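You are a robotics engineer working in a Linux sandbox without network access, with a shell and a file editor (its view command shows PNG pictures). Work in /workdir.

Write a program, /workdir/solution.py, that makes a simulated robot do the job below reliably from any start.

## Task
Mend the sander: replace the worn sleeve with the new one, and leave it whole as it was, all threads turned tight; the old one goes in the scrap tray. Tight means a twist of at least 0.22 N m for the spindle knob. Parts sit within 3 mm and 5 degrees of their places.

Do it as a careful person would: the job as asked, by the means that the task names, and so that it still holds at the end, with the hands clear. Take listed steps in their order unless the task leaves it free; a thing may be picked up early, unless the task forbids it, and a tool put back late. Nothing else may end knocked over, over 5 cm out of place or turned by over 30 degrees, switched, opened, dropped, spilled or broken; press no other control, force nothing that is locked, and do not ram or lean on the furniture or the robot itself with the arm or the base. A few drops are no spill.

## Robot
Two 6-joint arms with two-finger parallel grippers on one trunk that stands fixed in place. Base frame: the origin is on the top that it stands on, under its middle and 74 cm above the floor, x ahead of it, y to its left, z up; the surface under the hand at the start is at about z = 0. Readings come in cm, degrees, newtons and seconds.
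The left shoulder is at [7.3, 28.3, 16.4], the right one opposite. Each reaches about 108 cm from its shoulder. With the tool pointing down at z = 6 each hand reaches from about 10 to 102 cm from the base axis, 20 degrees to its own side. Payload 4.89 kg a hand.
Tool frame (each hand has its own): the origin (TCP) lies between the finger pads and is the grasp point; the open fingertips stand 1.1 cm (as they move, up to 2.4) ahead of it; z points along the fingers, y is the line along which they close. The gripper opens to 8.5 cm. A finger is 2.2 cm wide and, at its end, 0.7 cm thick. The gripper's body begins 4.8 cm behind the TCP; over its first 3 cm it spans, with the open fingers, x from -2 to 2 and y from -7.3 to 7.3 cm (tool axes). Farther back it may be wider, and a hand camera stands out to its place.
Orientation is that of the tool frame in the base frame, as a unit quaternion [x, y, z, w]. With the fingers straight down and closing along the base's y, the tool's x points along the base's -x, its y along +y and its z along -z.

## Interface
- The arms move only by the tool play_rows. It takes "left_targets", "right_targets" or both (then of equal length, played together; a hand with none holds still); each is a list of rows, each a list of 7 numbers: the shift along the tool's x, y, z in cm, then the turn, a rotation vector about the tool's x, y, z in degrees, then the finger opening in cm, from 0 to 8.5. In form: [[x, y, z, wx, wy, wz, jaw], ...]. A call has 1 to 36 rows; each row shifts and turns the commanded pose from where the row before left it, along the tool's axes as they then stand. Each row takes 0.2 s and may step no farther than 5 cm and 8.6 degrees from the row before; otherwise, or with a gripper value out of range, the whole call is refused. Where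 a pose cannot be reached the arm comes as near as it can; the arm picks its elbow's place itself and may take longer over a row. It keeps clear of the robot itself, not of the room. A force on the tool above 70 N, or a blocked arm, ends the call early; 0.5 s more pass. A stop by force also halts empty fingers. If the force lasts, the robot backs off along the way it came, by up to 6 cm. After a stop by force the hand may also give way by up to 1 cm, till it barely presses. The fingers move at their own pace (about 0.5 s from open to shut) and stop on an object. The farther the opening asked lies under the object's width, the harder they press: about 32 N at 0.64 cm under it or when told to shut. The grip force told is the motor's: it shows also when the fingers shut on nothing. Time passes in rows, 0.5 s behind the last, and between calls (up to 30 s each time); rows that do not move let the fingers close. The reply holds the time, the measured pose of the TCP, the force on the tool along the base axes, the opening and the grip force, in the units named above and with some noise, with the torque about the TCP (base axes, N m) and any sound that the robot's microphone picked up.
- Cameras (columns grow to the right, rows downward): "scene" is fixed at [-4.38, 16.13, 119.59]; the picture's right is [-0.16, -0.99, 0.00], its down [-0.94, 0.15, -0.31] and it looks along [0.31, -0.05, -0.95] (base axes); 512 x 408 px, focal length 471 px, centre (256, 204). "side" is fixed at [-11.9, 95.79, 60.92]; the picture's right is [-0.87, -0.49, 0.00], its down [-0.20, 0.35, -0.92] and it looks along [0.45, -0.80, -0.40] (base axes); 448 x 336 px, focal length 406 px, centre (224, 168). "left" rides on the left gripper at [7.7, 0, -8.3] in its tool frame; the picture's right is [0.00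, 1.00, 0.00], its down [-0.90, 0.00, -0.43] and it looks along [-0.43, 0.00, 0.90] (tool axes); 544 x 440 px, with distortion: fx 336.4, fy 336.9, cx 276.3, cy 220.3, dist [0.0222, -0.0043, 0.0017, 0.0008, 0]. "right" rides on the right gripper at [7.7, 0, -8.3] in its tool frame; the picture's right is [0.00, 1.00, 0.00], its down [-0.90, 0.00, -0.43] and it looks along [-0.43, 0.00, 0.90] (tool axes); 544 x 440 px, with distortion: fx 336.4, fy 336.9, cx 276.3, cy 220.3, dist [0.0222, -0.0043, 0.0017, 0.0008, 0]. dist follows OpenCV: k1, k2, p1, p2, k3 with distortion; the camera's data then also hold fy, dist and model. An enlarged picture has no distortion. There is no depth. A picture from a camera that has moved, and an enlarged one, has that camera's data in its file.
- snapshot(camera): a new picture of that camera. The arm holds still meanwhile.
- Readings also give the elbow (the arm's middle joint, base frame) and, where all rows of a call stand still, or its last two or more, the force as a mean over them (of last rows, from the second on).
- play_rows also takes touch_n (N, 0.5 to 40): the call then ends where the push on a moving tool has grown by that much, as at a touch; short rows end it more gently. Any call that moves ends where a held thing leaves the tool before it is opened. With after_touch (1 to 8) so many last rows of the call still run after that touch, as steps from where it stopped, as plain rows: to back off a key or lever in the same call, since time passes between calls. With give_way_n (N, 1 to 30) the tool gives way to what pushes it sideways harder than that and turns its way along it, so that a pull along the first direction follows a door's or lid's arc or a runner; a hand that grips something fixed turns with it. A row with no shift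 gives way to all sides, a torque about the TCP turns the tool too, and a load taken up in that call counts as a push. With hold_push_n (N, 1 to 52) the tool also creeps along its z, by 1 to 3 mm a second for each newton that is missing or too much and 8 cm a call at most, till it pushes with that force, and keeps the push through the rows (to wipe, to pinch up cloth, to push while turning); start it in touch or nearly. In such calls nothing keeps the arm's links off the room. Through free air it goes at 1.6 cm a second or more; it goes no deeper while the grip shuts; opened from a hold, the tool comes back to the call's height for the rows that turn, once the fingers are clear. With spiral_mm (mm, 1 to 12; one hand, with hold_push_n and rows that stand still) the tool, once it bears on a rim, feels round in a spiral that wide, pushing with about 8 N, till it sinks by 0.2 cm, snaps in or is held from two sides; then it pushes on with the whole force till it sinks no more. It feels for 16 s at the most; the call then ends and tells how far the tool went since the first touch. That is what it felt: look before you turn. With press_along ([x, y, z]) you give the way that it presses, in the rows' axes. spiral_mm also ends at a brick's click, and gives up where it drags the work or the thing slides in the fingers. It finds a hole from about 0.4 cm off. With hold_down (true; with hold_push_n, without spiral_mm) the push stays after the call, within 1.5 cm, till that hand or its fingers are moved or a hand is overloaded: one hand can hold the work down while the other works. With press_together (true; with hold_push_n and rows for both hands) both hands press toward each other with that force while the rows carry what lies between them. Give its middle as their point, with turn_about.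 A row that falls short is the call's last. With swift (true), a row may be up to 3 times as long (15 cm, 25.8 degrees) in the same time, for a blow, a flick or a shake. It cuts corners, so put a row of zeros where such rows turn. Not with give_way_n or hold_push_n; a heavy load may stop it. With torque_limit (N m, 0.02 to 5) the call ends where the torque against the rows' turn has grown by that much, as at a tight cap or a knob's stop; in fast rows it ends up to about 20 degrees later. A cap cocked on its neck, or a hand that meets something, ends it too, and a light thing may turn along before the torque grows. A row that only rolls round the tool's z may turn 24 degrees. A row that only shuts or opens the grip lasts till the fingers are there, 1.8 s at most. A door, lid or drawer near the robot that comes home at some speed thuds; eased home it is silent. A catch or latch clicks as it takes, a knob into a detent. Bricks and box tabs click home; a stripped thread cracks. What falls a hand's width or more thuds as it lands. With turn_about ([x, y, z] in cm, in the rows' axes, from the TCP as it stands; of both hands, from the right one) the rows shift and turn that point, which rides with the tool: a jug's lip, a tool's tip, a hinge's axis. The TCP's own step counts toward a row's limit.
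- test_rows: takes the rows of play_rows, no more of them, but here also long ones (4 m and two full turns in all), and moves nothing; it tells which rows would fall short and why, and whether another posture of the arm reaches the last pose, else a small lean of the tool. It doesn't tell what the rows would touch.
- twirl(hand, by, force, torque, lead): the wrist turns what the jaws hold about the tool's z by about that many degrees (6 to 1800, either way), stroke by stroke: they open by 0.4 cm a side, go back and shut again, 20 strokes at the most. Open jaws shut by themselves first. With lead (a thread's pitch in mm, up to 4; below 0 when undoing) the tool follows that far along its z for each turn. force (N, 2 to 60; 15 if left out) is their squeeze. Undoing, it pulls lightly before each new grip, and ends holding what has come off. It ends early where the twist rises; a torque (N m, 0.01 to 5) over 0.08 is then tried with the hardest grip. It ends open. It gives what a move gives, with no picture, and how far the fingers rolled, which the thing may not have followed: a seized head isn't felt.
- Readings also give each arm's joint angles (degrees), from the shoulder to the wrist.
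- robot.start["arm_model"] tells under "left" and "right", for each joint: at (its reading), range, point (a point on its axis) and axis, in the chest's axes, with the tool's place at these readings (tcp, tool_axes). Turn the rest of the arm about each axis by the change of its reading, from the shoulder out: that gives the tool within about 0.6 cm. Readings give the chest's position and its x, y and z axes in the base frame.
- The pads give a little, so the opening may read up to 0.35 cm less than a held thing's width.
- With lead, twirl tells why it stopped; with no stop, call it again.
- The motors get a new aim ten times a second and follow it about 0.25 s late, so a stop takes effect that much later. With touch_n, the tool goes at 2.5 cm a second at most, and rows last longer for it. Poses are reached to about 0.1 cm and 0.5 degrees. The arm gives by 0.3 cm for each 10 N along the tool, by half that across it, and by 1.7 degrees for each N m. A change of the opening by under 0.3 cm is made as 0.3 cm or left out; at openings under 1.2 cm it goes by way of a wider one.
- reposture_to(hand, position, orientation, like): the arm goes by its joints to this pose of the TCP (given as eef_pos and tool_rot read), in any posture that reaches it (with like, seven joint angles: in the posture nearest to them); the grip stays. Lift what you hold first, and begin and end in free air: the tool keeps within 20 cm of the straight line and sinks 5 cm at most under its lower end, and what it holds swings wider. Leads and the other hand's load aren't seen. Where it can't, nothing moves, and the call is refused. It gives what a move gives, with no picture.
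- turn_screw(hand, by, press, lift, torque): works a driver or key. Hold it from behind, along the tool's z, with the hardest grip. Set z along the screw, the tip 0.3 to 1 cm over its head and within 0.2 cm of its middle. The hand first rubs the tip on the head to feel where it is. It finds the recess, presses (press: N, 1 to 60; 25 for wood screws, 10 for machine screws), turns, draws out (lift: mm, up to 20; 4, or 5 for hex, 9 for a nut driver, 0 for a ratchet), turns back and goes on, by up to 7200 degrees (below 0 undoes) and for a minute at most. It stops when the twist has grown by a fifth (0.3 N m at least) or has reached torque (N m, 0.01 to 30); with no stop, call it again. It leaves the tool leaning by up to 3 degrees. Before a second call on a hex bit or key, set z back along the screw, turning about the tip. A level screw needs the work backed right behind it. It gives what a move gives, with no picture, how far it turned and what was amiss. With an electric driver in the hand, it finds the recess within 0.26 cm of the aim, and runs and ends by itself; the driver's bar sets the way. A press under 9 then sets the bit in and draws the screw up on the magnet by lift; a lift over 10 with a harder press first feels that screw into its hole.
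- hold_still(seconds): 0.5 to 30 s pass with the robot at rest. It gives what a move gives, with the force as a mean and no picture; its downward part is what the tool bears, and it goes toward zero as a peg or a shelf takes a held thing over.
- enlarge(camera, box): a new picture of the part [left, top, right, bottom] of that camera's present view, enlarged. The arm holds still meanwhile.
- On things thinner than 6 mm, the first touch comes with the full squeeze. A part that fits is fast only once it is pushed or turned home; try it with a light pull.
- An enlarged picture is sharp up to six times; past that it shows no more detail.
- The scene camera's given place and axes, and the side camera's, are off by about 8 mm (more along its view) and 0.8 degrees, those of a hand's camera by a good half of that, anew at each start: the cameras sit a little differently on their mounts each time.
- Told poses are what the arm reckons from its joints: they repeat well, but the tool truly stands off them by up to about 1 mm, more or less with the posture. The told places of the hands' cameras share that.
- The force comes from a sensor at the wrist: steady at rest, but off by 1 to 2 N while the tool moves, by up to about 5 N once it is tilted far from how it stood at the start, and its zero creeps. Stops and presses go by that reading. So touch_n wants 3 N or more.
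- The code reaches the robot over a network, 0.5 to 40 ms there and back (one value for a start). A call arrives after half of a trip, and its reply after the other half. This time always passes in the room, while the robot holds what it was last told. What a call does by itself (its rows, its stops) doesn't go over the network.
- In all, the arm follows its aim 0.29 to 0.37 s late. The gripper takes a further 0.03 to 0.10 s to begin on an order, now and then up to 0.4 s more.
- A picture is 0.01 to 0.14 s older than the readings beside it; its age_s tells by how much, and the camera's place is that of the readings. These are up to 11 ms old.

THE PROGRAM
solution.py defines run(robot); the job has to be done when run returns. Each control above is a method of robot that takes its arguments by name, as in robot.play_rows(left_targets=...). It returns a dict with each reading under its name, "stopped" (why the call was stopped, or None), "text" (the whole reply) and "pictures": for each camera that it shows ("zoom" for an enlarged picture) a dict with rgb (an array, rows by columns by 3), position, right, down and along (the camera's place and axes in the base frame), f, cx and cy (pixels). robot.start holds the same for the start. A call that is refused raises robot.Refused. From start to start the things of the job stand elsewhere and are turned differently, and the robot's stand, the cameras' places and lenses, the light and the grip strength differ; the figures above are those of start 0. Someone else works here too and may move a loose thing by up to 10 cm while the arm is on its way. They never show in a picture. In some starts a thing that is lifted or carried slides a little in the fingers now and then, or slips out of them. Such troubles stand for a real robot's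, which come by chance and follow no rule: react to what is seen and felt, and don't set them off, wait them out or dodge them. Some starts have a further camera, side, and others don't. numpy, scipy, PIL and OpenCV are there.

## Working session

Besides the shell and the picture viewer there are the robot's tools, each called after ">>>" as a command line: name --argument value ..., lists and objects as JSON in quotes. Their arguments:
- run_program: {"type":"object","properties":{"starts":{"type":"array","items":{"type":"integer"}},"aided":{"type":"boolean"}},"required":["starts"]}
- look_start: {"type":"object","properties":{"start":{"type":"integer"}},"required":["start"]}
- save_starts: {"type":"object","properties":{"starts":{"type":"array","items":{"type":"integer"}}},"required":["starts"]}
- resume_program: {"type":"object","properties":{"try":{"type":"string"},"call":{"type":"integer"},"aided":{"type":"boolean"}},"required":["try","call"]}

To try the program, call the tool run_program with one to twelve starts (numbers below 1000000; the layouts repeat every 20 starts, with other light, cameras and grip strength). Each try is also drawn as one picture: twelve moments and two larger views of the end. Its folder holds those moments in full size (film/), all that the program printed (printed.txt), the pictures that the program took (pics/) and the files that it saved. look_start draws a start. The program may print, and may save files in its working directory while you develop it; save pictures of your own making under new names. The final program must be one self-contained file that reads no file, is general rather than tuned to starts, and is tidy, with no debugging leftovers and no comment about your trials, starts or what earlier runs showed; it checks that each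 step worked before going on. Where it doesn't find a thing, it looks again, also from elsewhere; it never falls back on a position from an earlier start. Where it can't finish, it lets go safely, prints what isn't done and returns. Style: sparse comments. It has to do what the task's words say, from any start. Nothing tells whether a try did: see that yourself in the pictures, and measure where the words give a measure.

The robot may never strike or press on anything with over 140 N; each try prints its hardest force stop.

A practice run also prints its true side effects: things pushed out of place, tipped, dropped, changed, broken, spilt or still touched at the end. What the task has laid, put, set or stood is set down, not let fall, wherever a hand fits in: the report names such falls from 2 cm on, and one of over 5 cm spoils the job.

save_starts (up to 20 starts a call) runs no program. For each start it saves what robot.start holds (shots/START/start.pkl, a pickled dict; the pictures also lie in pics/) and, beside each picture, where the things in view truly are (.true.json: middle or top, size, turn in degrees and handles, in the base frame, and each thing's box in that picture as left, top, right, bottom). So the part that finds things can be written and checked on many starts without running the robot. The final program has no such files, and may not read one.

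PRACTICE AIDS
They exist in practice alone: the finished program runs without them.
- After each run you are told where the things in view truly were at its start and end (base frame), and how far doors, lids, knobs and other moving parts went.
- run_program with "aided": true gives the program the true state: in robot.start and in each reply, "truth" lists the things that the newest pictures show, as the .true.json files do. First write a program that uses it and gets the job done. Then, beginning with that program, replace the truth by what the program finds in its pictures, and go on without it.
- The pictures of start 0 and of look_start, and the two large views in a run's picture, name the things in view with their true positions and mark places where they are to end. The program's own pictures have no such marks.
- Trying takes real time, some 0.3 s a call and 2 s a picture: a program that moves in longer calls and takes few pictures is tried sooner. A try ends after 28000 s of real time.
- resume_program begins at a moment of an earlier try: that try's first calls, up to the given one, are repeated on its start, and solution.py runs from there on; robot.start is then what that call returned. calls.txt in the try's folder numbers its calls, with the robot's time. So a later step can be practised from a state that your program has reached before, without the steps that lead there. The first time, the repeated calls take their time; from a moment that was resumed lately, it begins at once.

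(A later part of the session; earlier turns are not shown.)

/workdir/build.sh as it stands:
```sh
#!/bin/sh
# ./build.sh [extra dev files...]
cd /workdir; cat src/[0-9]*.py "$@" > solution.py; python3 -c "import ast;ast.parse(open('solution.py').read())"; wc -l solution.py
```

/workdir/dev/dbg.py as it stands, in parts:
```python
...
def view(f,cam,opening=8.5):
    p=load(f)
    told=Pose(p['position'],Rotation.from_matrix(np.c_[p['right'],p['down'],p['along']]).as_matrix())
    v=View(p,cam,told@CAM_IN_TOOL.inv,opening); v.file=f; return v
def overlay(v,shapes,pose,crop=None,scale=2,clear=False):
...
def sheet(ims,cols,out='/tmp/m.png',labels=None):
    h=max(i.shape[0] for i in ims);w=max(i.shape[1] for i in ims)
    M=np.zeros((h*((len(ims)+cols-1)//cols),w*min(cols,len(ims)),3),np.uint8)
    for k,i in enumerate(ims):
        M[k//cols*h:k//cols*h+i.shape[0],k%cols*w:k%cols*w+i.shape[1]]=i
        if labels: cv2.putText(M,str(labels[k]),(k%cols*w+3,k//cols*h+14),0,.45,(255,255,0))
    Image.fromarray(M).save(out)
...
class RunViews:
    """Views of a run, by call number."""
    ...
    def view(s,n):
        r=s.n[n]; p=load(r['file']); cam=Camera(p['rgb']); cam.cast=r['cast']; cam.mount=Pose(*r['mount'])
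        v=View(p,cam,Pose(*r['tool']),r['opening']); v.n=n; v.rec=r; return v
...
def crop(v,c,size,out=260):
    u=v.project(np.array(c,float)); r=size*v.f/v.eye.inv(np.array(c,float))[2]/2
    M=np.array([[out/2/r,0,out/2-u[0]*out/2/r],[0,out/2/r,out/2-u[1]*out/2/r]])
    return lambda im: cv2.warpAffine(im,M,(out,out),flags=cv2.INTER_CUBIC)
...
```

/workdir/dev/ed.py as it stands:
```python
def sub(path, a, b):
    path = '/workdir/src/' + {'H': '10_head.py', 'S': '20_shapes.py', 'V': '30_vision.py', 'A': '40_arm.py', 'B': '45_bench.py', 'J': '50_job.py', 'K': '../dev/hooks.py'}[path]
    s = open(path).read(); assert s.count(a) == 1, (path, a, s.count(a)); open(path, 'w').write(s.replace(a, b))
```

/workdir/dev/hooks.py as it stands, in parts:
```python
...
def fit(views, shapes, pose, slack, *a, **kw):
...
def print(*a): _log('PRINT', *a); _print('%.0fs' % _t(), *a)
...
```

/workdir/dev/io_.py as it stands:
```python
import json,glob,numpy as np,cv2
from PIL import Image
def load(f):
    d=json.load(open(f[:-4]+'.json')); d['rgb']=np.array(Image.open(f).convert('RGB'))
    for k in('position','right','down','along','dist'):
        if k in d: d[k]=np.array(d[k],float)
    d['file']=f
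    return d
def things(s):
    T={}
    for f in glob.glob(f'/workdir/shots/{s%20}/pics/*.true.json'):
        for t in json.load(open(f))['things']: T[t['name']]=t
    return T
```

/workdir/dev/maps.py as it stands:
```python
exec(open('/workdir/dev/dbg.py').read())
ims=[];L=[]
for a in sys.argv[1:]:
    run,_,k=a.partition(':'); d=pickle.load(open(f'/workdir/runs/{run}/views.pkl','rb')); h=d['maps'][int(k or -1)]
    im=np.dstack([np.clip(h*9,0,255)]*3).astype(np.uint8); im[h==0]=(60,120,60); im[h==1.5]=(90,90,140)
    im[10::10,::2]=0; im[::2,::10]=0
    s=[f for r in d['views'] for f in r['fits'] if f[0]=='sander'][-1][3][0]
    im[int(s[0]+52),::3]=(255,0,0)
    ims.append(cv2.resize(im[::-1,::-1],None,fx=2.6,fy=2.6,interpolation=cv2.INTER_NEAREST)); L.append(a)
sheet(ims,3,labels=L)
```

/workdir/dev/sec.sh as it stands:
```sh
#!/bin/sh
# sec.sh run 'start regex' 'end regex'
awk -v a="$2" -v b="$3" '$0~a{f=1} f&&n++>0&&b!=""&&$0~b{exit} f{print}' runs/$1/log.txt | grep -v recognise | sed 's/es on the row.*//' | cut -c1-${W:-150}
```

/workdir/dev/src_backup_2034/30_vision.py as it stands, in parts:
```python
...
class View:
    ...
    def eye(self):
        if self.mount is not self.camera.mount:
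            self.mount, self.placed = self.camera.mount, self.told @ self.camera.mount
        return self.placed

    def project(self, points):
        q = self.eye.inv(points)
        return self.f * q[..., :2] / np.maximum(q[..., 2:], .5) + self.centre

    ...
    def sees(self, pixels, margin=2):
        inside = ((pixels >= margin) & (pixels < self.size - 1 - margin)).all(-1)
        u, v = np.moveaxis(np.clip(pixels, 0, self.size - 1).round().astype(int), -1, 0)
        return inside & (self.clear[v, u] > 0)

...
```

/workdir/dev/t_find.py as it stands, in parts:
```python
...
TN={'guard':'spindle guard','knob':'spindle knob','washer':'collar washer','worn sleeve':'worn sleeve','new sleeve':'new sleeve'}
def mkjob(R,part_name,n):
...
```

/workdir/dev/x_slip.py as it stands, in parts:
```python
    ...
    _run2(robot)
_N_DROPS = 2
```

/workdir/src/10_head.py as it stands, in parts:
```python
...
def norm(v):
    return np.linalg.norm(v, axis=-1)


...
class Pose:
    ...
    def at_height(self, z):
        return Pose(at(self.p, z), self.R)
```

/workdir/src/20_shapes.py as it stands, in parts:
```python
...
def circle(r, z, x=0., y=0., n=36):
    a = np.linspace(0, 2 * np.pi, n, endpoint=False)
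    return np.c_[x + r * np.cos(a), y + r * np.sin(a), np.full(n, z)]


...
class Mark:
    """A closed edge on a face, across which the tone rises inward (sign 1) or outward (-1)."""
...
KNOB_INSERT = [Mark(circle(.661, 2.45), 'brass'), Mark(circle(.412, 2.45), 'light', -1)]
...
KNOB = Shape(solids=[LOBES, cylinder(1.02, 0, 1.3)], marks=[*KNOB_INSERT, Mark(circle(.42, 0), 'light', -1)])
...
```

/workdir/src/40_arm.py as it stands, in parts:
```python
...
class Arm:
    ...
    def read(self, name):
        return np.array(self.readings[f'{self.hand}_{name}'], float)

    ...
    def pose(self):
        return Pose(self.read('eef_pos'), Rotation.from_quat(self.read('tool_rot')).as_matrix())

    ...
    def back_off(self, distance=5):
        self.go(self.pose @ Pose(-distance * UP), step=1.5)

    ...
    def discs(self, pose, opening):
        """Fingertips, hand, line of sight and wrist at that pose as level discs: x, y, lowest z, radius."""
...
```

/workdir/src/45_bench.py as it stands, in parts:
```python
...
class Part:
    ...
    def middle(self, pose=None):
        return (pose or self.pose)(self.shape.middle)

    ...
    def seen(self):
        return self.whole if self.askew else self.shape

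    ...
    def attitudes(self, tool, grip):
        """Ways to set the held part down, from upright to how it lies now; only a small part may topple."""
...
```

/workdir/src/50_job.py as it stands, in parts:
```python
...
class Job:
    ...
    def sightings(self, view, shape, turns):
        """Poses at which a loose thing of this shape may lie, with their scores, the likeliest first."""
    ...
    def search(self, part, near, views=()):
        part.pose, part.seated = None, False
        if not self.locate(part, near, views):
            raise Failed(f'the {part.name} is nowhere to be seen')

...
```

```bash
cd /workdir && W=200 dev/sec.sh 022_start13 'DROP knob' '' | grep -v 'fit ' | grep -v 'test_rows' | awk '/> take/{f=1} f' | awk '/cannot/&&c++<3 || !/cannot/' | cut -c1-190 | tail -9; W=150 dev/sec.sh 022_start11 'hands find no way' '' | grep ' l n' | tail -2;  python3 - <<'EOF'
exec(open('dev/dbg.py').read())
ims=[];L=[]
for run in ('022_start3','022_start6','022_start9','022_start13','022_start15','022_start11'):
    R=RunViews(run); seen=set()
    for r in R.recs:
        fs=[f for f in r['fits'] if f[0]=='spindle knob' and f[1]=='examine']
        t=r['truth'].get('spindle knob')
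        if not fs or not t or 'file' not in r: continue
        f=max(fs,key=lambda f:f[4]); p=Pose(*f[3])
        if norm(p(KNOB.middle)-t['centre'])>1 or t['tilt'] in seen: continue
        seen.add(t['tilt']); v=R.view(r['n'])
        ims.append(crop(v,t['centre'],5.5,220)(overlay(v,[KNOB],p,scale=1))); L.append('%s t%d %.2f'%(run[-2:],t['tilt'],f[4]))
sheet(ims[:12],6,labels=L)
EOF
```

```text
 418.0 > put_back right
 418.0 > free_place right
 425.3    #384 r n12 {'touch_n': 4.5} p[23.57, -8.9, 2.4] F[0.3, -0.7, -0.1] M0.000 op2.4 g42.0 
 426.2    #385 r n6 {'touch_n': 4.5} p[23.57, -8.9, 2.4] F[0.5, -0.8, 0.1] M0.020 op2.4 g41.3 
 427.3    #386 r n1  p[23.56, -8.9, 2.39] F[0.4, -0.7, -0.9] M0.060 op4.56 g0.1  
 428.8    #387 r n4  p[24.97, -13.01, 4.89] F[-0.3, -1.3, -1.7] M-0.070 op4.56 g0.0  
 431.8    #389 r n11  p[24.87, -13.02, 47.93] F[-0.1, -1.1, -1.9] M-0.030 op4.56 g0.0  
 434.4    #390 r n10  p[38.18, -43.99, 47.94] F[-0.1, 0.0, 0.1] M0.000 op4.56 g0.1  
 435.3    #391 r n1  p[38.02, -44.12, 47.94] F[0.4, -0.1, 0.1] M0.010 op4.56 g0.1  
 384.0    #358 l n3  p[52.32, -28.5, 17.18] F[0.3, 0.3, 0.0] M-0.010 op5.44 g0.0  
 388.0    #362 l n12  p[52.26, -28.34, 17.17] F[0.2, -0.3, -0.3] M0.000 op5.44 g0.1  
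```

View /tmp/m.png

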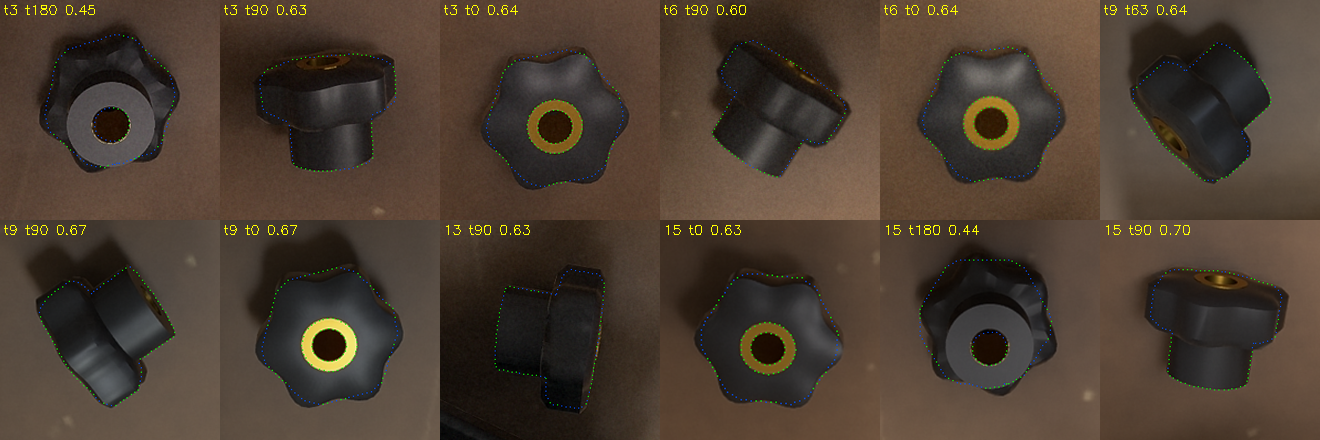

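```bash
cd /workdir && cat > dev/t_rank.py <<'EOF'
import sys; __name__='x'
exec(open('/workdir/dev/t_find.py').read())
import multiprocessing as mp
def cases(run,full):
    R=RunViews(run); out=[]
    for r in R.recs:
        t=r['truth'].get(full)
        if 'file' not in r or r['zoom'] or not t or t['centre'][2]>4 or r['tool'][0][2]<30 or abs(t['tilt'])<MINT: continue
        v=R.view(r['n']); c=np.array(t['centre'])
        if v.sees(v.project(c)[None],10)[0] and norm(v.eye.p-c)<1.5*v.eye.p[2]: out.append((run,r['n'],c,t['tilt']))
    return out[::1+len(out)//5]
def one(a):
    run,n,c,tilt=a; R=RunViews(run); v=R.view(n); j,part=mkjob(R,NM,n); s=j.sightings(v,part.whole,part.turns); spots=[]
    for sc,p in s:
        m=part.middle(p)
        if all(norm(m-q)>3 for q in spots): spots.append(m)
        if len(spots)>9: break
    hit=[i for i,q in enumerate(spots) if norm(q-c)<3]
    return '%s:t%d=%s'%(run[-2:].strip('t'),tilt,hit[0] if hit else 'x')
NM=sys.argv[1]; MINT=int(sys.argv[2]); full=[v for k,v in TN.items() if NM in k][0]
cs=[c for run in sys.argv[3:] for c in cases(run,full)]
with mp.Pool(2) as p: print(' '.join(p.map(one,cs)))
EOF
sed -i "s/^import sys; __name__='x'/import sys/; s#^exec(open('/workdir/dev/t_find.py').read())#exec(open('/workdir/dev/t_find.py').read().split('if __name__')[0])#" dev/t_rank.py
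K="022_start3 022_start6 022_start9 022_start11 022_start13 022_start15 019_start25 019_start4 021_start5"
time python3 dev/t_rank.py knob 20 $K
PYTHONPATH=dev python3 - <<'EOF'
from ed import sub
sub('S', "marks=[*KNOB_INSERT, Mark(circle(.42, 0), 'light', -1)])", "marks=[*KNOB_INSERT, Mark(circle(1.02, 0)), Mark(circle(.42, 0), 'light', -1)])")
EOF
python3 dev/t_rank.py knob 20 $K
```

```text
3:t180=2 3:t180=3 3:t180=0 3:t180=0 3:t180=1 9:t63=0 11:t180=0 11:t180=1 13:t90=x 13:t90=x 13:t90=x 15:t180=0 15:t180=0 15:t180=0 15:t180=1 25:t90=6 25:t90=0 4:t62=x 4:t62=x 4:t62=3 4:t62=x 5:t90=x 5:t90=2 5:t90=x 5:t90=x 5:t90=0
3:t180=0 3:t180=1 3:t180=0 3:t180=0 3:t180=1 9:t63=0 11:t180=0 11:t180=0 13:t90=x 13:t90=x 13:t90=x 15:t180=0 15:t180=0 15:t180=0 15:t180=0 25:t90=0 25:t90=0 4:t62=x 4:t62=x 4:t62=0 4:t62=7 5:t90=x 5:t90=1 5:t90=x 5:t90=x 5:t90=0
real	1m5.430s
user	1m50.454s
sys	0m8.078s
```

```bash
cd /workdir && PYTHONPATH=dev python3 - <<'EOF'
from ed import sub
sub('B', "if discs[:2, 2].min() < .1 or", "if discs[:2, 2].min() < -.5 or")
sub('B', "DEPTH = 41", "DEPTH = 42.5")
sub('B', "return (discs[:, 0] + discs[:, 3]).max()", "return (discs[2:, 0] + discs[2:, 3]).max()")
sub('B', "p[0] < self.back + 3 and", "p[0] < self.back + 1.5 and")
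sub('J', "[self.bench.back - 12, np.inf, np.inf]", "[self.bench.back - 13, np.inf, np.inf]")
sub('J', "(25 if part.small or part.askew else 18)", "(26 if part.small or part.askew else 19)")
sub('J', "part.attitudes(arm.pose, arm.grip), (1.5, 6)", "part.attitudes(arm.pose, arm.grip), (1.5, 10)")
sub('J', '''        if arm.held:  # A load is carried low, where a fall does least harm.
            low = np.minimum(np.maximum.accumulate(clear), np.maximum.accumulate(clear[::-1])[::-1])
            routes.insert(0, [pose.at_height(z) for pose, z in zip(way, low)])
''', '''        low = np.minimum(np.maximum.accumulate(clear), np.maximum.accumulate(clear[::-1])[::-1])
        # A load is carried low, where a fall does least harm.
        routes.insert(0 if arm.held else len(routes), [pose.at_height(z) for pose, z in zip(way, low)])
''')
sub('J', "*((1.5, 8) if arm.held else (3, 20)))", "1.5, 8)")
sub('J', '''            arm.back_off()
            self.search(part, part.lost_at)
''', '''            if norm(arm.pose.p - part.lost_at) < 15:
                arm.back_off()
            self.search(part, part.lost_at)
''')
sub('J', "if support > (.45 if part.small else .55):", "if support > (.48 if part.small else .62):")
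EOF
python3 - <<'EOF'
exec(open('dev/dbg.py').read())
for run in ('022_start3','022_start11','022_start15'):
    R=RunViews(run); out=[]
    zs=[r for r in R.recs if r['zoom'] and 'file' in r]
    for r,r2 in zip(zs,zs[1:]):
        fs=[f for f in r['fits'] if f[0]=='spindle knob' and f[1]=='examine']; t=r['truth'].get('spindle knob')
        if not fs: continue
        f=max(fs,key=lambda f:f[4]); 
        if f[4]<.33: continue
        p,s=fit([R.view(r['n']),R.view(r2['n'])],[KNOB],Pose(*f[2]),(.5,.5,.3,6,6,10),(20,12,8,5,3,2,2))
        out.append('%s %.2f>%.2f'%('T%d'%t['tilt'] if t and norm(p(KNOB.middle)-t['centre'])<1 else 'F',f[4],s))
    print(run,' | '.join(out))
EOF
sed -i 's/^_N_DROPS = 2/_N_DROPS = 3/' dev/x_slip.py; ./build.sh dev/hooks.py dev/x_slip.py
```

```text
022_start3 T180 0.45>0.46 | F 0.40>0.39 | F 0.35>0.35 | F 0.35>0.25 | F 0.41>0.41 | F 0.37>0.33 | F 0.45>0.45 | F 0.36>0.36 | F 0.37>0.34 | F 0.35>0.34 | T180 0.52>0.47 | T90 0.63>0.65 | T0 0.64>0.64
022_start11 F 0.33>0.33 | F 0.36>0.36 | F 0.41>0.26 | F 0.41>0.41 | T180 0.52>0.60 | T180 0.46>0.50
022_start15 F 0.36>0.36 | F 0.39>0.39 | T0 0.63>0.63 | F 0.34>0.32 | T180 0.44>0.40 | F 0.38>0.38 | F 0.36>0.36 | F 0.41>0.41 | F 0.38>0.38 | T180 0.45>0.41 | T90 0.70>0.72 | T0 0.64>0.64
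1573 solution.py
```

>>> run_program --starts '[11,13,18,19,20,21,22,23,24,26,27,28]' --aided true

```text
start 11: the program ran to its end; ended at 1366 s after 1445 calls; force stops 0; side effects: none; picture: runs/023_start11/film.png
truly, at the start (base frame, cm): new sleeve middle [30.1, -21.1, 3.8], turned -37.0 degrees; collar washer middle [23.2, -4.0, 19.7], turned -90.0 degrees; spindle guard middle [25.9, -4.0, 19.0], turned -90.0 degrees; spindle knob middle [23.2, -4.0, 21.6], turned -90.0 degrees; worn sleeve middle [23.2, -4.0, 15.2], turned -90.0 degrees; scrap top [25.2, 21.0, 0.4], turned -87.0 degrees
truly, at the end (base frame, cm): new sleeve middle [23.2, -4.0, 15.2], turned -18.0 degrees; collar washer middle [23.2, -4.0, 19.7], turned -95.0 degrees; spindle guard middle [26.0, -4.0, 19.0], turned -90.0 degrees; spindle knob middle [23.2, -4.0, 21.6], turned 101.0 degrees; worn sleeve middle [25.2, 20.9, 4.2], turned -60.0 degrees; scrap top [25.2, 21.0, 0.4], turned -87.0 degrees; leaflet middle [45.9, 28.2, 13.3], turned -92.0 degrees
192s knob: injected drop at [ 27. -10.  21.]; trying again
    knob true ([31.9, -24.7, 1.6], 90) found (array([ 32. , -24.7,   1.8]), 89) 
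    knob true ([35.1, -35.4, 1.6], 90) found (array([ 35.1, -35.4,   1.7]), 89) 
904s washer: injected drop at [ 24. -15.  24.]; trying again
1110s new sleeve: injected drop at [ 31. -12.  13.]; trying again
1360s The sander is mended.

start 13: the program ran to its end; ended at 775 s after 687 calls; force stops 0; side effects: none; picture: runs/023_start13/film.png
truly, at the start (base frame, cm): new sleeve middle [19.8, -20.7, 3.8], turned -130.0 degrees; collar washer middle [28.2, 6.0, 19.7], turned -90.0 degrees; spindle guard middle [30.9, 6.0, 19.0], turned -90.0 degrees; spindle knob middle [28.2, 6.0, 21.6], turned -90.0 degrees; worn sleeve middle [28.2, 6.0, 15.2], turned -90.0 degrees; scrap top [30.2, 31.0, 0.4], turned -87.0 degrees
truly, at the end (base frame, cm): new sleeve middle [28.2, 6.0, 15.2], turned -101.0 degrees; collar washer middle [28.3, 6.0, 19.7], turned 15.0 degrees; spindle guard middle [30.9, 6.0, 19.0], turned -90.0 degrees; spindle knob middle [28.2, 6.0, 21.6], turned -103.0 degrees; worn sleeve middle [30.2, 31.0, 4.2], turned -42.0 degrees; scrap top [30.2, 31.0, 0.4], turned -87.0 degrees; leaflet middle [54.7, 45.0, 13.3], turned -86.0 degrees
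213s washer: the fingers are empty; trying again
244s washer: injected drop at [35. -4. 13.]; trying again
416s knob: injected drop at [ 34. -11.   9.]; trying again
    knob true ([41.1, -29.3, 1.5], 63) found (array([ 41.1, -29.2,   1.4]), 64) 
732s guard: injected drop at [38.  6. 15.]; trying again
769s The sander is mended.

start 18: the program ran to its end; ended at 658 s after 604 calls; force stops 0; side effects: none; picture: runs/023_start18/film.png
truly, at the start (base frame, cm): new sleeve middle [28.6, -13.4, 3.8], turned 141.0 degrees; collar washer middle [33.2, 11.0, 19.7], turned -90.0 degrees; spindle guard middle [35.9, 11.0, 19.0], turned -90.0 degrees; spindle knob middle [33.2, 11.0, 21.6], turned -90.0 degrees; worn sleeve middle [33.2, 11.0, 15.2], turned -90.0 degrees; scrap top [35.2, 36.0, 0.4], turned -87.0 degrees; leaflet middle [63.9, 39.9, 13.3], turned -85.0 degrees
truly, at the end (base frame, cm): 
183s knob: injected drop at [18. 16.  3.]; trying again
    knob true None found None 
652s Not done: take the knob off and what follows (the knob is nowhere to be seen).

start 19: the program ran to its end; ended at 887 s after 911 calls; force stops 0; side effects: pressed on door track with the arm or base; picture: runs/023_start19/film.png
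truly, at the start (base frame, cm): new sleeve middle [34.7, -13.7, 3.8], turned -101.0 degrees; collar washer middle [28.2, 6.0, 19.7], turned -90.0 degrees; spindle guard middle [30.9, 6.0, 19.0], turned -90.0 degrees; spindle knob middle [28.2, 6.0, 21.6], turned -90.0 degrees; worn sleeve middle [28.2, 6.0, 15.2], turned -90.0 degrees; scrap top [30.2, 31.0, 0.4], turned -87.0 degrees
truly, at the end (base frame, cm): rubber drum middle [28.2, 6.0, 15.2], turned -90.0 degrees; new sleeve middle [28.2, 6.0, 15.2], turned -75.0 degrees; collar washer middle [34.8, -1.1, 11.9], turned -57.0 degrees; spindle guard middle [51.0, 3.0, 7.8], turned -106.0 degrees; spindle knob middle [21.8, -14.0, 1.2], turned -33.0 degrees; worn sleeve middle [30.3, 31.0, 4.2], turned -46.0 degrees; scrap top [30.2, 31.0, 0.4], turned -87.0 degrees; leaflet middle [55.5, 40.3, 13.3], turned -81.0 degrees
201s washer: injected drop at [32. -0. 20.]; trying again
357s washer: injected drop at [33. -1. 18.]; trying again
434s washer: it has moved; trying again
446s washer: it has moved; trying again
458s washer: it has moved; trying again
470s washer: it has moved; trying again
482s washer: it has moved; trying again
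728s washer: it has moved; trying again
    washer true ([34.8, -1.1, 11.9], 0) found None 
870s washer: the right arm was stopped: stopped in row 5 (right hand): the arm was blocked (upper arm on something outside); the commanded pose is now the measured one; trying again
    washer true ([34.8, -1.1, 11.9], 0) found None 
872s washer: the right arm was stopped: stopped in row 2 (right hand): the arm was blocked (upper arm on something outside); the commanded pose is now the measured one; trying again
    washer true ([34.8, -1.1, 11.9], 0) found None 
882s Not done: fit the washer and what follows (the right arm was stopped: stopped in row 1 (right hand): the arm was blocked (upper arm on something outside); the commanded pose is now the measured one).

start 20: the program ran to its end; ended at 628 s after 572 calls; force stops 0; side effects: none; picture: runs/023_start20/film.png
truly, at the start (base frame, cm): new sleeve middle [27.1, -17.9, 3.8], turned -77.0 degrees; collar washer middle [23.2, 6.0, 19.7], turned -90.0 degrees; spindle guard middle [25.9, 6.0, 19.0], turned -90.0 degrees; spindle knob middle [23.2, 6.0, 21.6], turned -90.0 degrees; worn sleeve middle [23.2, 6.0, 15.2], turned -90.0 degrees; scrap top [25.2, 31.0, 0.4], turned -87.0 degrees; leaflet middle [55.3, 41.1, 13.3], turned -85.0 degrees
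truly, at the end (base frame, cm): new sleeve middle [23.2, 6.0, 15.2], turned -49.0 degrees; collar washer middle [23.2, 5.9, 19.7], turned -141.0 degrees; spindle guard middle [26.0, 6.0, 19.0], turned -90.0 degrees; spindle knob middle [23.2, 6.0, 21.6], turned 5.0 degrees; worn sleeve middle [25.2, 31.1, 4.2], turned -28.0 degrees; scrap top [25.2, 31.0, 0.4], turned -87.0 degrees; leaflet middle [55.3, 41.1, 13.3], turned -85.0 degrees
275s worn sleeve: injected drop at [25. 23. 10.]; trying again
403s knob: injected drop at [27. -0. 20.]; trying again
    knob true ([28.9, -0.3, 12.7], 62) found (array([28.9, -0.4, 12.7]), 63) 
584s guard: injected drop at [38.  5. 13.]; trying again
622s The sander is mended.

start 21: the program ran to its end; ended at 697 s after 786 calls; force stops 0; side effects: none; picture: runs/023_start21/film.png
truly, at the start (base frame, cm): new sleeve middle [38.7, -21.4, 3.8], turned -102.0 degrees; collar washer middle [28.2, -4.0, 19.7], turned -90.0 degrees; spindle guard middle [30.9, -4.0, 19.0], turned -90.0 degrees; spindle knob middle [28.2, -4.0, 21.6], turned -90.0 degrees; worn sleeve middle [28.2, -4.0, 15.2], turned -90.0 degrees; scrap top [30.2, 21.0, 0.4], turned -87.0 degrees; leaflet middle [52.5, 33.8, 13.3], turned -97.0 degrees; wood stain tin middle [63.7, -53.0, 5.9], turned -54.0 degrees; scrap tray middle [30.2, 21.0, 1.5], turned -87.0 degrees
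truly, at the end (base frame, cm): new sleeve middle [28.3, -4.0, 15.2], turned -93.0 degrees; collar washer middle [28.1, -4.0, 19.7], turned -99.0 degrees; spindle guard middle [31.0, -4.0, 19.0], turned -90.0 degrees; spindle knob middle [28.2, -4.0, 21.6], turned 31.0 degrees; worn sleeve middle [30.2, 20.9, 4.2], turned -56.0 degrees; scrap top [30.2, 21.0, 0.4], turned -87.0 degrees; leaflet middle [52.5, 33.8, 13.3], turned -97.0 degrees
65s guard: injected drop at [44. -5. 13.]; trying again
212s knob: injected drop at [ 28. -20.  12.]; trying again
    knob true ([27.9, -17.8, 1.6], 90) found (array([ 27.9, -17.8,   1.7]), 89) 
    knob true ([25.9, -21.1, 1.6], 90) found (array([ 25.9, -21.1,   1.7]), 89) 
442s new sleeve: it has moved; trying again
467s new sleeve: injected drop at [ 33. -10.  19.]; trying again
692s The sander is mended.

start 22: the program ran to its end; ended at 694 s after 644 calls; force stops 0; side effects: none; picture: runs/023_start22/film.png
truly, at the start (base frame, cm): new sleeve middle [19.3, -21.0, 3.8], turned 95.0 degrees; collar washer middle [23.2, 6.0, 19.7], turned -90.0 degrees; spindle guard middle [25.9, 6.0, 19.0], turned -90.0 degrees; spindle knob middle [23.2, 6.0, 21.6], turned -90.0 degrees; worn sleeve middle [23.2, 6.0, 15.2], turned -90.0 degrees; scrap top [25.2, 31.0, 0.4], turned -87.0 degrees
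truly, at the end (base frame, cm): new sleeve middle [23.2, 6.0, 15.2], turned 125.0 degrees; collar washer middle [23.2, 6.1, 19.7], turned -39.0 degrees; spindle guard middle [25.9, 6.0, 19.0], turned -90.0 degrees; spindle knob middle [23.2, 6.0, 21.6], turned 69.0 degrees; worn sleeve middle [25.2, 31.1, 4.2], turned -1.0 degrees; scrap top [25.2, 31.0, 0.4], turned -87.0 degrees; leaflet middle [53.8, 46.0, 13.3], turned -88.0 degrees
72s guard: injected drop at [43.  8.  9.]; trying again
    guard true ([43.9, 6.6, 3.9], 78) found (array([44. ,  6.6,  4.1]), 77) 
288s washer: injected drop at [24. -0. 22.]; trying again
    washer true None found (array([24.9, -0. , 11.9]), 178) 
487s washer: injected drop at [ 31. -22.   9.]; trying again
688s The sander is mended.

start 23: the program ran to its end; ended at 641 s after 913 calls; force stops 0; side effects: none; picture: runs/023_start23/film.png
truly, at the start (base frame, cm): new sleeve middle [40.6, -38.6, 3.8], turned -49.0 degrees; collar washer middle [33.2, -4.0, 19.7], turned -90.0 degrees; spindle guard middle [35.9, -4.0, 19.0], turned -90.0 degrees; spindle knob middle [33.2, -4.0, 21.6], turned -90.0 degrees; worn sleeve middle [33.2, -4.0, 15.2], turned -90.0 degrees; scrap top [35.2, 21.0, 0.4], turned -87.0 degrees; leaflet middle [58.9, 36.4, 13.3], turned -84.0 degrees; scrap tray middle [35.2, 21.0, 1.5], turned -87.0 degrees; wood stain tin middle [68.7, -53.0, 5.9], turned -54.0 degrees
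truly, at the end (base frame, cm): new sleeve middle [40.6, -38.6, 3.8], turned -49.0 degrees; collar washer middle [33.2, -4.0, 19.7], turned -90.0 degrees; spindle guard middle [55.1, -5.0, 7.8], turned -105.0 degrees; spindle knob middle [28.1, -22.8, 1.2], turned 115.0 degrees; worn sleeve middle [33.2, -4.0, 15.2], turned -90.0 degrees; scrap top [35.2, 21.0, 0.4], turned -87.0 degrees; leaflet middle [58.9, 36.4, 13.3], turned -84.0 degrees; scrap tray middle [35.2, 21.0, 1.5], turned -87.0 degrees
202s knob: injected drop at [ 19. -15.   3.]; trying again
    knob true ([18.3, -19.3, 1.2], 180) found (array([ 18.3, -19.3,   1.4]), 179) 
    knob true ([28.1, -22.8, 1.2], 180) found (array([ 66.8, -49.4,   1.8]), 87) 
495s knob: it has moved; trying again
    knob true ([28.1, -22.8, 1.2], 180) found None 
623s knob: the right arm has no way there; trying again
    knob true ([28.1, -22.8, 1.2], 180) found None 
623s knob: the right arm has no way there; trying again
    knob true ([28.1, -22.8, 1.2], 180) found None 
623s knob: the right arm has no way there; trying again
    knob true ([28.1, -22.8, 1.2], 180) found None 
623s knob: the right arm has no way there; trying again
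    knob true ([28.1, -22.8, 1.2], 180) found None 
623s knob: the right arm has no way there; trying again
    knob true ([28.1, -22.8, 1.2], 180) found None 
623s knob: the right arm has no way there; trying again
    knob true ([28.1, -22.8, 1.2], 180) found None 
623s knob: the right arm has no way there; trying again
623s Not done: take the knob off and what follows (the knob could not be handled).

start 24: the program ran to its end; ended at 676 s after 635 calls; force stops 0; side effects: none; picture: runs/023_start24/film.png
truly, at the start (base frame, cm): new sleeve middle [42.9, -13.6, 3.8], turned 4.0 degrees; collar washer middle [33.2, 11.0, 19.7], turned -90.0 degrees; spindle guard middle [35.9, 11.0, 19.0], turned -90.0 degrees; spindle knob middle [33.2, 11.0, 21.6], turned -90.0 degrees; worn sleeve middle [33.2, 11.0, 15.2], turned -90.0 degrees; scrap top [35.2, 36.0, 0.4], turned -87.0 degrees; leaflet middle [64.4, 37.4, 13.3], turned -95.0 degrees
truly, at the end (base frame, cm): new sleeve middle [42.9, -13.6, 3.8], turned 4.0 degrees; collar washer middle [33.2, 11.0, 19.7], turned -90.0 degrees; spindle guard middle [29.0, -12.9, 7.8], turned -105.0 degrees; spindle knob middle [5.2, 32.2, 1.6], turned -80.0 degrees; worn sleeve middle [33.2, 11.0, 15.2], turned -90.0 degrees; scrap top [35.2, 36.0, 0.4], turned -87.0 degrees
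192s knob: injected drop at [22. 15. 15.]; trying again
    knob true ([5.2, 32.2, 1.6], 90) found None 
670s Not done: take the knob off and what follows (the knob is nowhere to be seen).

start 26: the program ran to its end; ended at 709 s after 689 calls; force stops 0; side effects: none; picture: runs/023_start26/film.png
truly, at the start (base frame, cm): new sleeve middle [43.3, -22.9, 3.8], turned -113.0 degrees; collar washer middle [33.2, -4.0, 19.7], turned -90.0 degrees; spindle guard middle [35.9, -4.0, 19.0], turned -90.0 degrees; spindle knob middle [33.2, -4.0, 21.6], turned -90.0 degrees; worn sleeve middle [33.2, -4.0, 15.2], turned -90.0 degrees; scrap top [35.2, 21.0, 0.4], turned -87.0 degrees
truly, at the end (base frame, cm): new sleeve middle [33.3, -4.0, 15.2], turned -85.0 degrees; collar washer middle [33.1, -4.0, 19.7], turned -85.0 degrees; spindle guard middle [35.9, -4.0, 19.0], turned -90.0 degrees; spindle knob middle [33.2, -4.0, 21.6], turned 63.0 degrees; worn sleeve middle [35.3, 21.0, 4.2], turned -30.0 degrees; scrap top [35.2, 21.0, 0.4], turned -87.0 degrees
227s washer: injected drop at [ 36. -30.   9.]; trying again
335s worn sleeve: injected drop at [35. 11. 13.]; trying again
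475s knob: injected drop at [ 32. -16.  13.]; trying again
703s The sander is mended.

start 27: the program ran to its end; ended at 654 s after 649 calls; force stops 0; side effects: none; picture: runs/023_start27/film.png
truly, at the start (base frame, cm): new sleeve middle [28.6, -15.9, 3.8], turned 172.0 degrees; collar washer middle [33.2, 1.0, 19.7], turned -90.0 degrees; spindle guard middle [35.9, 1.0, 19.0], turned -90.0 degrees; spindle knob middle [33.2, 1.0, 21.6], turned -90.0 degrees; worn sleeve middle [33.2, 1.0, 15.2], turned -90.0 degrees; scrap top [35.2, 26.0, 0.4], turned -87.0 degrees; leaflet middle [62.1, 36.8, 13.3], turned -75.0 degrees; scrap tray middle [35.2, 26.0, 1.5], turned -87.0 degrees
truly, at the end (base frame, cm): new sleeve middle [33.2, 0.9, 15.2], turned 177.0 degrees; collar washer middle [33.2, 0.9, 19.7], turned -170.0 degrees; spindle guard middle [35.9, 0.9, 19.0], turned -90.0 degrees; spindle knob middle [33.2, 1.0, 21.6], turned 101.0 degrees; worn sleeve middle [35.2, 26.0, 4.2], turned -46.0 degrees
64s guard: injected drop at [48.  0. 13.]; trying again
278s washer: injected drop at [ 19. -14.  11.]; trying again
306s washer: it did not come between the fingers; trying again
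433s new sleeve: injected drop at [31. -7. 18.]; trying again
648s The sander is mended.

start 28: the program ran to its end; ended at 229 s after 193 calls; force stops 0; side effects: none; picture: runs/023_start28/film.png
truly, at the start (base frame, cm): new sleeve middle [29.9, -18.4, 3.8], turned -45.0 degrees; collar washer middle [23.2, 1.0, 19.7], turned -90.0 degrees; spindle guard middle [25.9, 1.0, 19.0], turned -90.0 degrees; spindle knob middle [23.2, 1.0, 21.6], turned -90.0 degrees; worn sleeve middle [23.2, 1.0, 15.2], turned -90.0 degrees; scrap top [25.2, 26.0, 0.4], turned -87.0 degrees; leaflet middle [51.2, 30.4, 13.3], turned -80.0 degrees
truly, at the end (base frame, cm): new sleeve middle [29.9, -18.4, 3.8], turned -45.0 degrees; collar washer middle [23.2, 1.0, 19.7], turned -90.0 degrees; spindle guard middle [41.7, 13.4, 3.4], turned 21.0 degrees; spindle knob middle [23.2, 1.0, 21.6], turned -90.0 degrees; worn sleeve middle [23.2, 1.0, 15.2], turned -90.0 degrees; scrap top [25.2, 26.0, 0.4], turned -87.0 degrees; leaflet middle [51.7, 30.7, 13.3], turned -79.0 degrees
74s guard: injected drop at [40.  0. 23.]; trying again
    guard true ([41.7, 13.4, 3.4], 103) found (array([41.8, 13.4,  3.4]), 103) 
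120s guard: the hands find no way to it; trying again
    guard true ([41.7, 13.4, 3.4], 103) found (array([41.9, 13.4,  3.4]), 103) 
136s guard: the hands find no way to it; trying again
    guard true ([41.7, 13.4, 3.4], 103) found (array([41.9, 13.4,  3.4]), 104) 
149s guard: the hands find no way to it; trying again
    guard true ([41.7, 13.4, 3.4], 103) found (array([41.8, 13.4,  3.4]), 103) 
162s guard: the hands find no way to it; trying again
    guard true ([41.7, 13.4, 3.4], 103) found (array([41.8, 13.4,  3.4]), 103) 
176s guard: the hands find no way to it; trying again
    guard true ([41.7, 13.4, 3.4], 103) found (array([41.8, 13.4,  3.5]), 103) 
189s guard: the hands find no way to it; trying again
    guard true ([41.7, 13.4, 3.4], 103) found (array([41.8, 13.4,  3.4]), 103) 
202s guard: the hands find no way to it; trying again
    guard true ([41.7, 13.4, 3.4], 103) found (array([41.8, 13.4,  3.5]), 103) 
216s guard: the hands find no way to it; trying again
    guard true ([41.7, 13.4, 3.4], 103) found (array([41.8, 13.4,  3.4]), 103) 
229s guard: the hands find no way to it; trying again
229s Not done: take the guard off and what follows (the guard could not be handled).
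```

```bash
cd /workdir && W=175 dev/sec.sh 023_start19 '728.* PRINT' '' | grep -v 'fit ' | grep -v cannot | awk '{a[NR]=$0} /blocked/&&!d{for(i=NR-6;i<=NR;i++)print a[i]; d=1}'; echo; grep 'fit confirm collar' runs/023_start19/log.txt | tail -7 | cut -c1-140; echo; W=200 dev/sec.sh 023_start23 '495.* PRINT' 'no way there' | grep -v 'fit ' | tail -7; grep -h '< free_place' runs/023_start18/log.txt runs/023_start24/log.txt; python3 dev/maps.py 023_start18:1 023_start24:1 023_start28:3
```

```text
 861.8    #884 r n4  p[-0.68, 1.16, 32.17] F[0.1, 0.1, -0.8] M0.000 op4.5 g0.0  
 861.8 < examine False
 861.8 > examine washer [-10.04 -33.71   1.76]
 864.3    #902 r n3  p[-0.69, 1.1, 42.15] F[0.4, -0.1, -1.7] M-0.010 op4.5 g0.1  
 868.1    #903 r n15  p[-9.97, -33.7, 42.2] F[0.3, 0.4, -1.1] M-0.020 op4.5 g0.0  
 870.0    #904 r n6  p[-10.11, -33.51, 31.41] F[0.1, -0.4, -1.3] M0.010 op4.5 g0.0 tside); the commanded pose is now the measured one ['the right upper arm leant on something,
 870.0 PRINT washer: the right arm was stopped: stopped in row 5 (right hand): the arm was blocked (upper arm on something outside); the commanded pose is now the measured one

 348.2   fit confirm collar washer v336 sup 0.53 [ 41.94 -16.02  -0.01] y75.3 t0.4 d [-0.02 -0.01 -0.04] ERR [ 0.05 -0.02 -0.01] tilt 0
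 434.4   fit confirm collar washer v429 sup 0.48 [34.8  -1.09 11.13] y0.8 t0.3 d [-0.    0.03 -0.03] ERR [-0.    0.01 -0.07] tilt 0
 446.3   fit confirm collar washer v443 sup 0.45 [34.8  -1.03 11.09] y1.0 t1.1 d [0.04 0.08 0.  ] ERR [ 0.02  0.07 -0.11] tilt 0
 458.1   fit confirm collar washer v457 sup 0.46 [34.79 -1.03 11.06] y1.6 t1.2 d [0.04 0.07 0.01] ERR [ 0.    0.06 -0.14] tilt 0
 469.9   fit confirm collar washer v471 sup 0.46 [34.78 -1.03 11.07] y1.8 t1.2 d [0.02 0.1  0.01] ERR [-0.01  0.07 -0.13] tilt 0
 482.0   fit confirm collar washer v485 sup 0.45 [34.75 -1.06 11.14] y1.1 t0.9 d [-0.    0.07 -0.02] ERR [-0.04  0.04 -0.06] tilt 0
 728.1   fit confirm collar washer v743 sup 0.44 [34.81 -1.17 11.29] y2.5 t0.6 d [-0.01 -0.08 -0.02] ERR [ 0.01 -0.06  0.09] tilt 0

 623.1    #591 cannot right hand would fall short: row 1 (row 1: joint 3 at its end (1 is at the shoulder); short by 0.4 cm and 0.0 degrees; another posture of the arm reaches the last pose)
 623.1    #592 cannot right hand would fall short: row 1, 2 (row 1: joint 3 at its end (1 is at the shoulder); short by 26.3 cm and 0.0 degrees; another posture of the arm reaches the last pose)
 623.1    #593 cannot right hand would fall short: row 1 (row 1: joint 3 at its end (1 is at the shoulder); short by 0.4 cm and 0.0 degrees; another posture of the arm reaches the last pose)
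 623.1    #594 cannot right hand would fall short: row 1, 2 (row 1: joint 3 at its end (1 is at the shoulder); short by 16.3 cm and 0.0 degrees; another posture of the arm reaches the last pose)
 623.1    #595 cannot right hand would fall short: row 1 (row 1: joint 3 at its end (1 is at the shoulder); short by 0.4 cm and 0.0 degrees; another posture of the arm reaches the last pose)
 623.1    #596 cannot right hand would fall short: row 1, 2 (row 1: joint 3 at its end (1 is at the shoulder); short by 26.3 cm and 0.0 degrees; another posture of the arm reaches the last pose)
 623.1    #597 cannot right hand would fall short: row 1 (row 1: joint 3 at its end (1 is at the shoulder); short by 0.4 cm and 0.0 degrees; another posture of the arm reaches the last pose)
  58.4 < free_place [ 39.38 -10.3    0.  ] y-15.0 t0.0
 172.4 < free_place [18. 16.  0.] y105.0 t0.0
  59.8 < free_place [ 26.38 -12.3    0.  ] y-15.0 t0.0
 184.4 < free_place [18. 16.  0.] y120.0 t0.0
```

View /workdir/runs/023_start19/film.png

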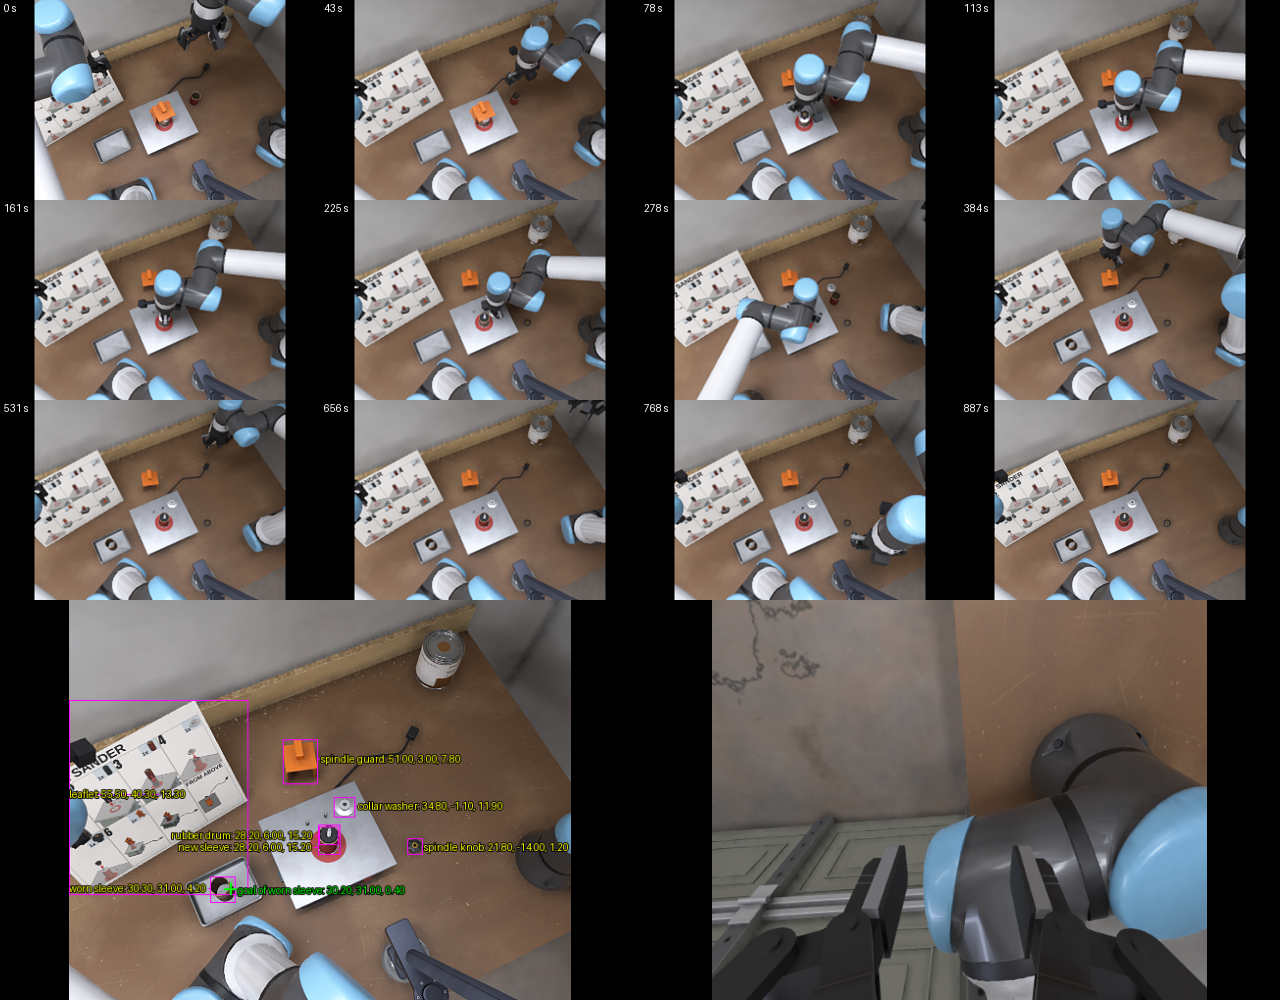

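```bash
cd /workdir && python3 dev/maps.py 023_start18:0 023_start24:0 023_start28:0 023_start27:0 023_start22:0 023_start19:0; W=120 dev/sec.sh 023_start28 '> draw_off' 'DROP' | grep -v 'fit ' | tail -7
```

```text
  69.5    #63 r n4  p[35.54, 0.84, 30.19] F[0.4, 0.0, -2.2] M0.020 op1.8 g29.6  
  69.5 > free_place right
  69.5 < free_place [42.65  0.35  0.  ] y-30.0 t0.0
  69.5 > set_down right [42.65  0.35  0.  ] y-30.0 t0.0 pitch 180
  70.7    #67 r n1  p[35.5, 0.88, 31.62] F[0.5, -0.3, -2.3] M-0.020 op1.8 g29.3  
  72.4    #68 r n5  p[42.1, -0.38, 38.49] F[0.0, -0.1, -0.4] M0.020 op2.71 g0.1  ['heard: thud']
  73.5    #69 r n1  p[42.11, -0.38, 38.48] F[-0.1, -0.4, -0.9] M0.010 op0.0 g22.0  
```

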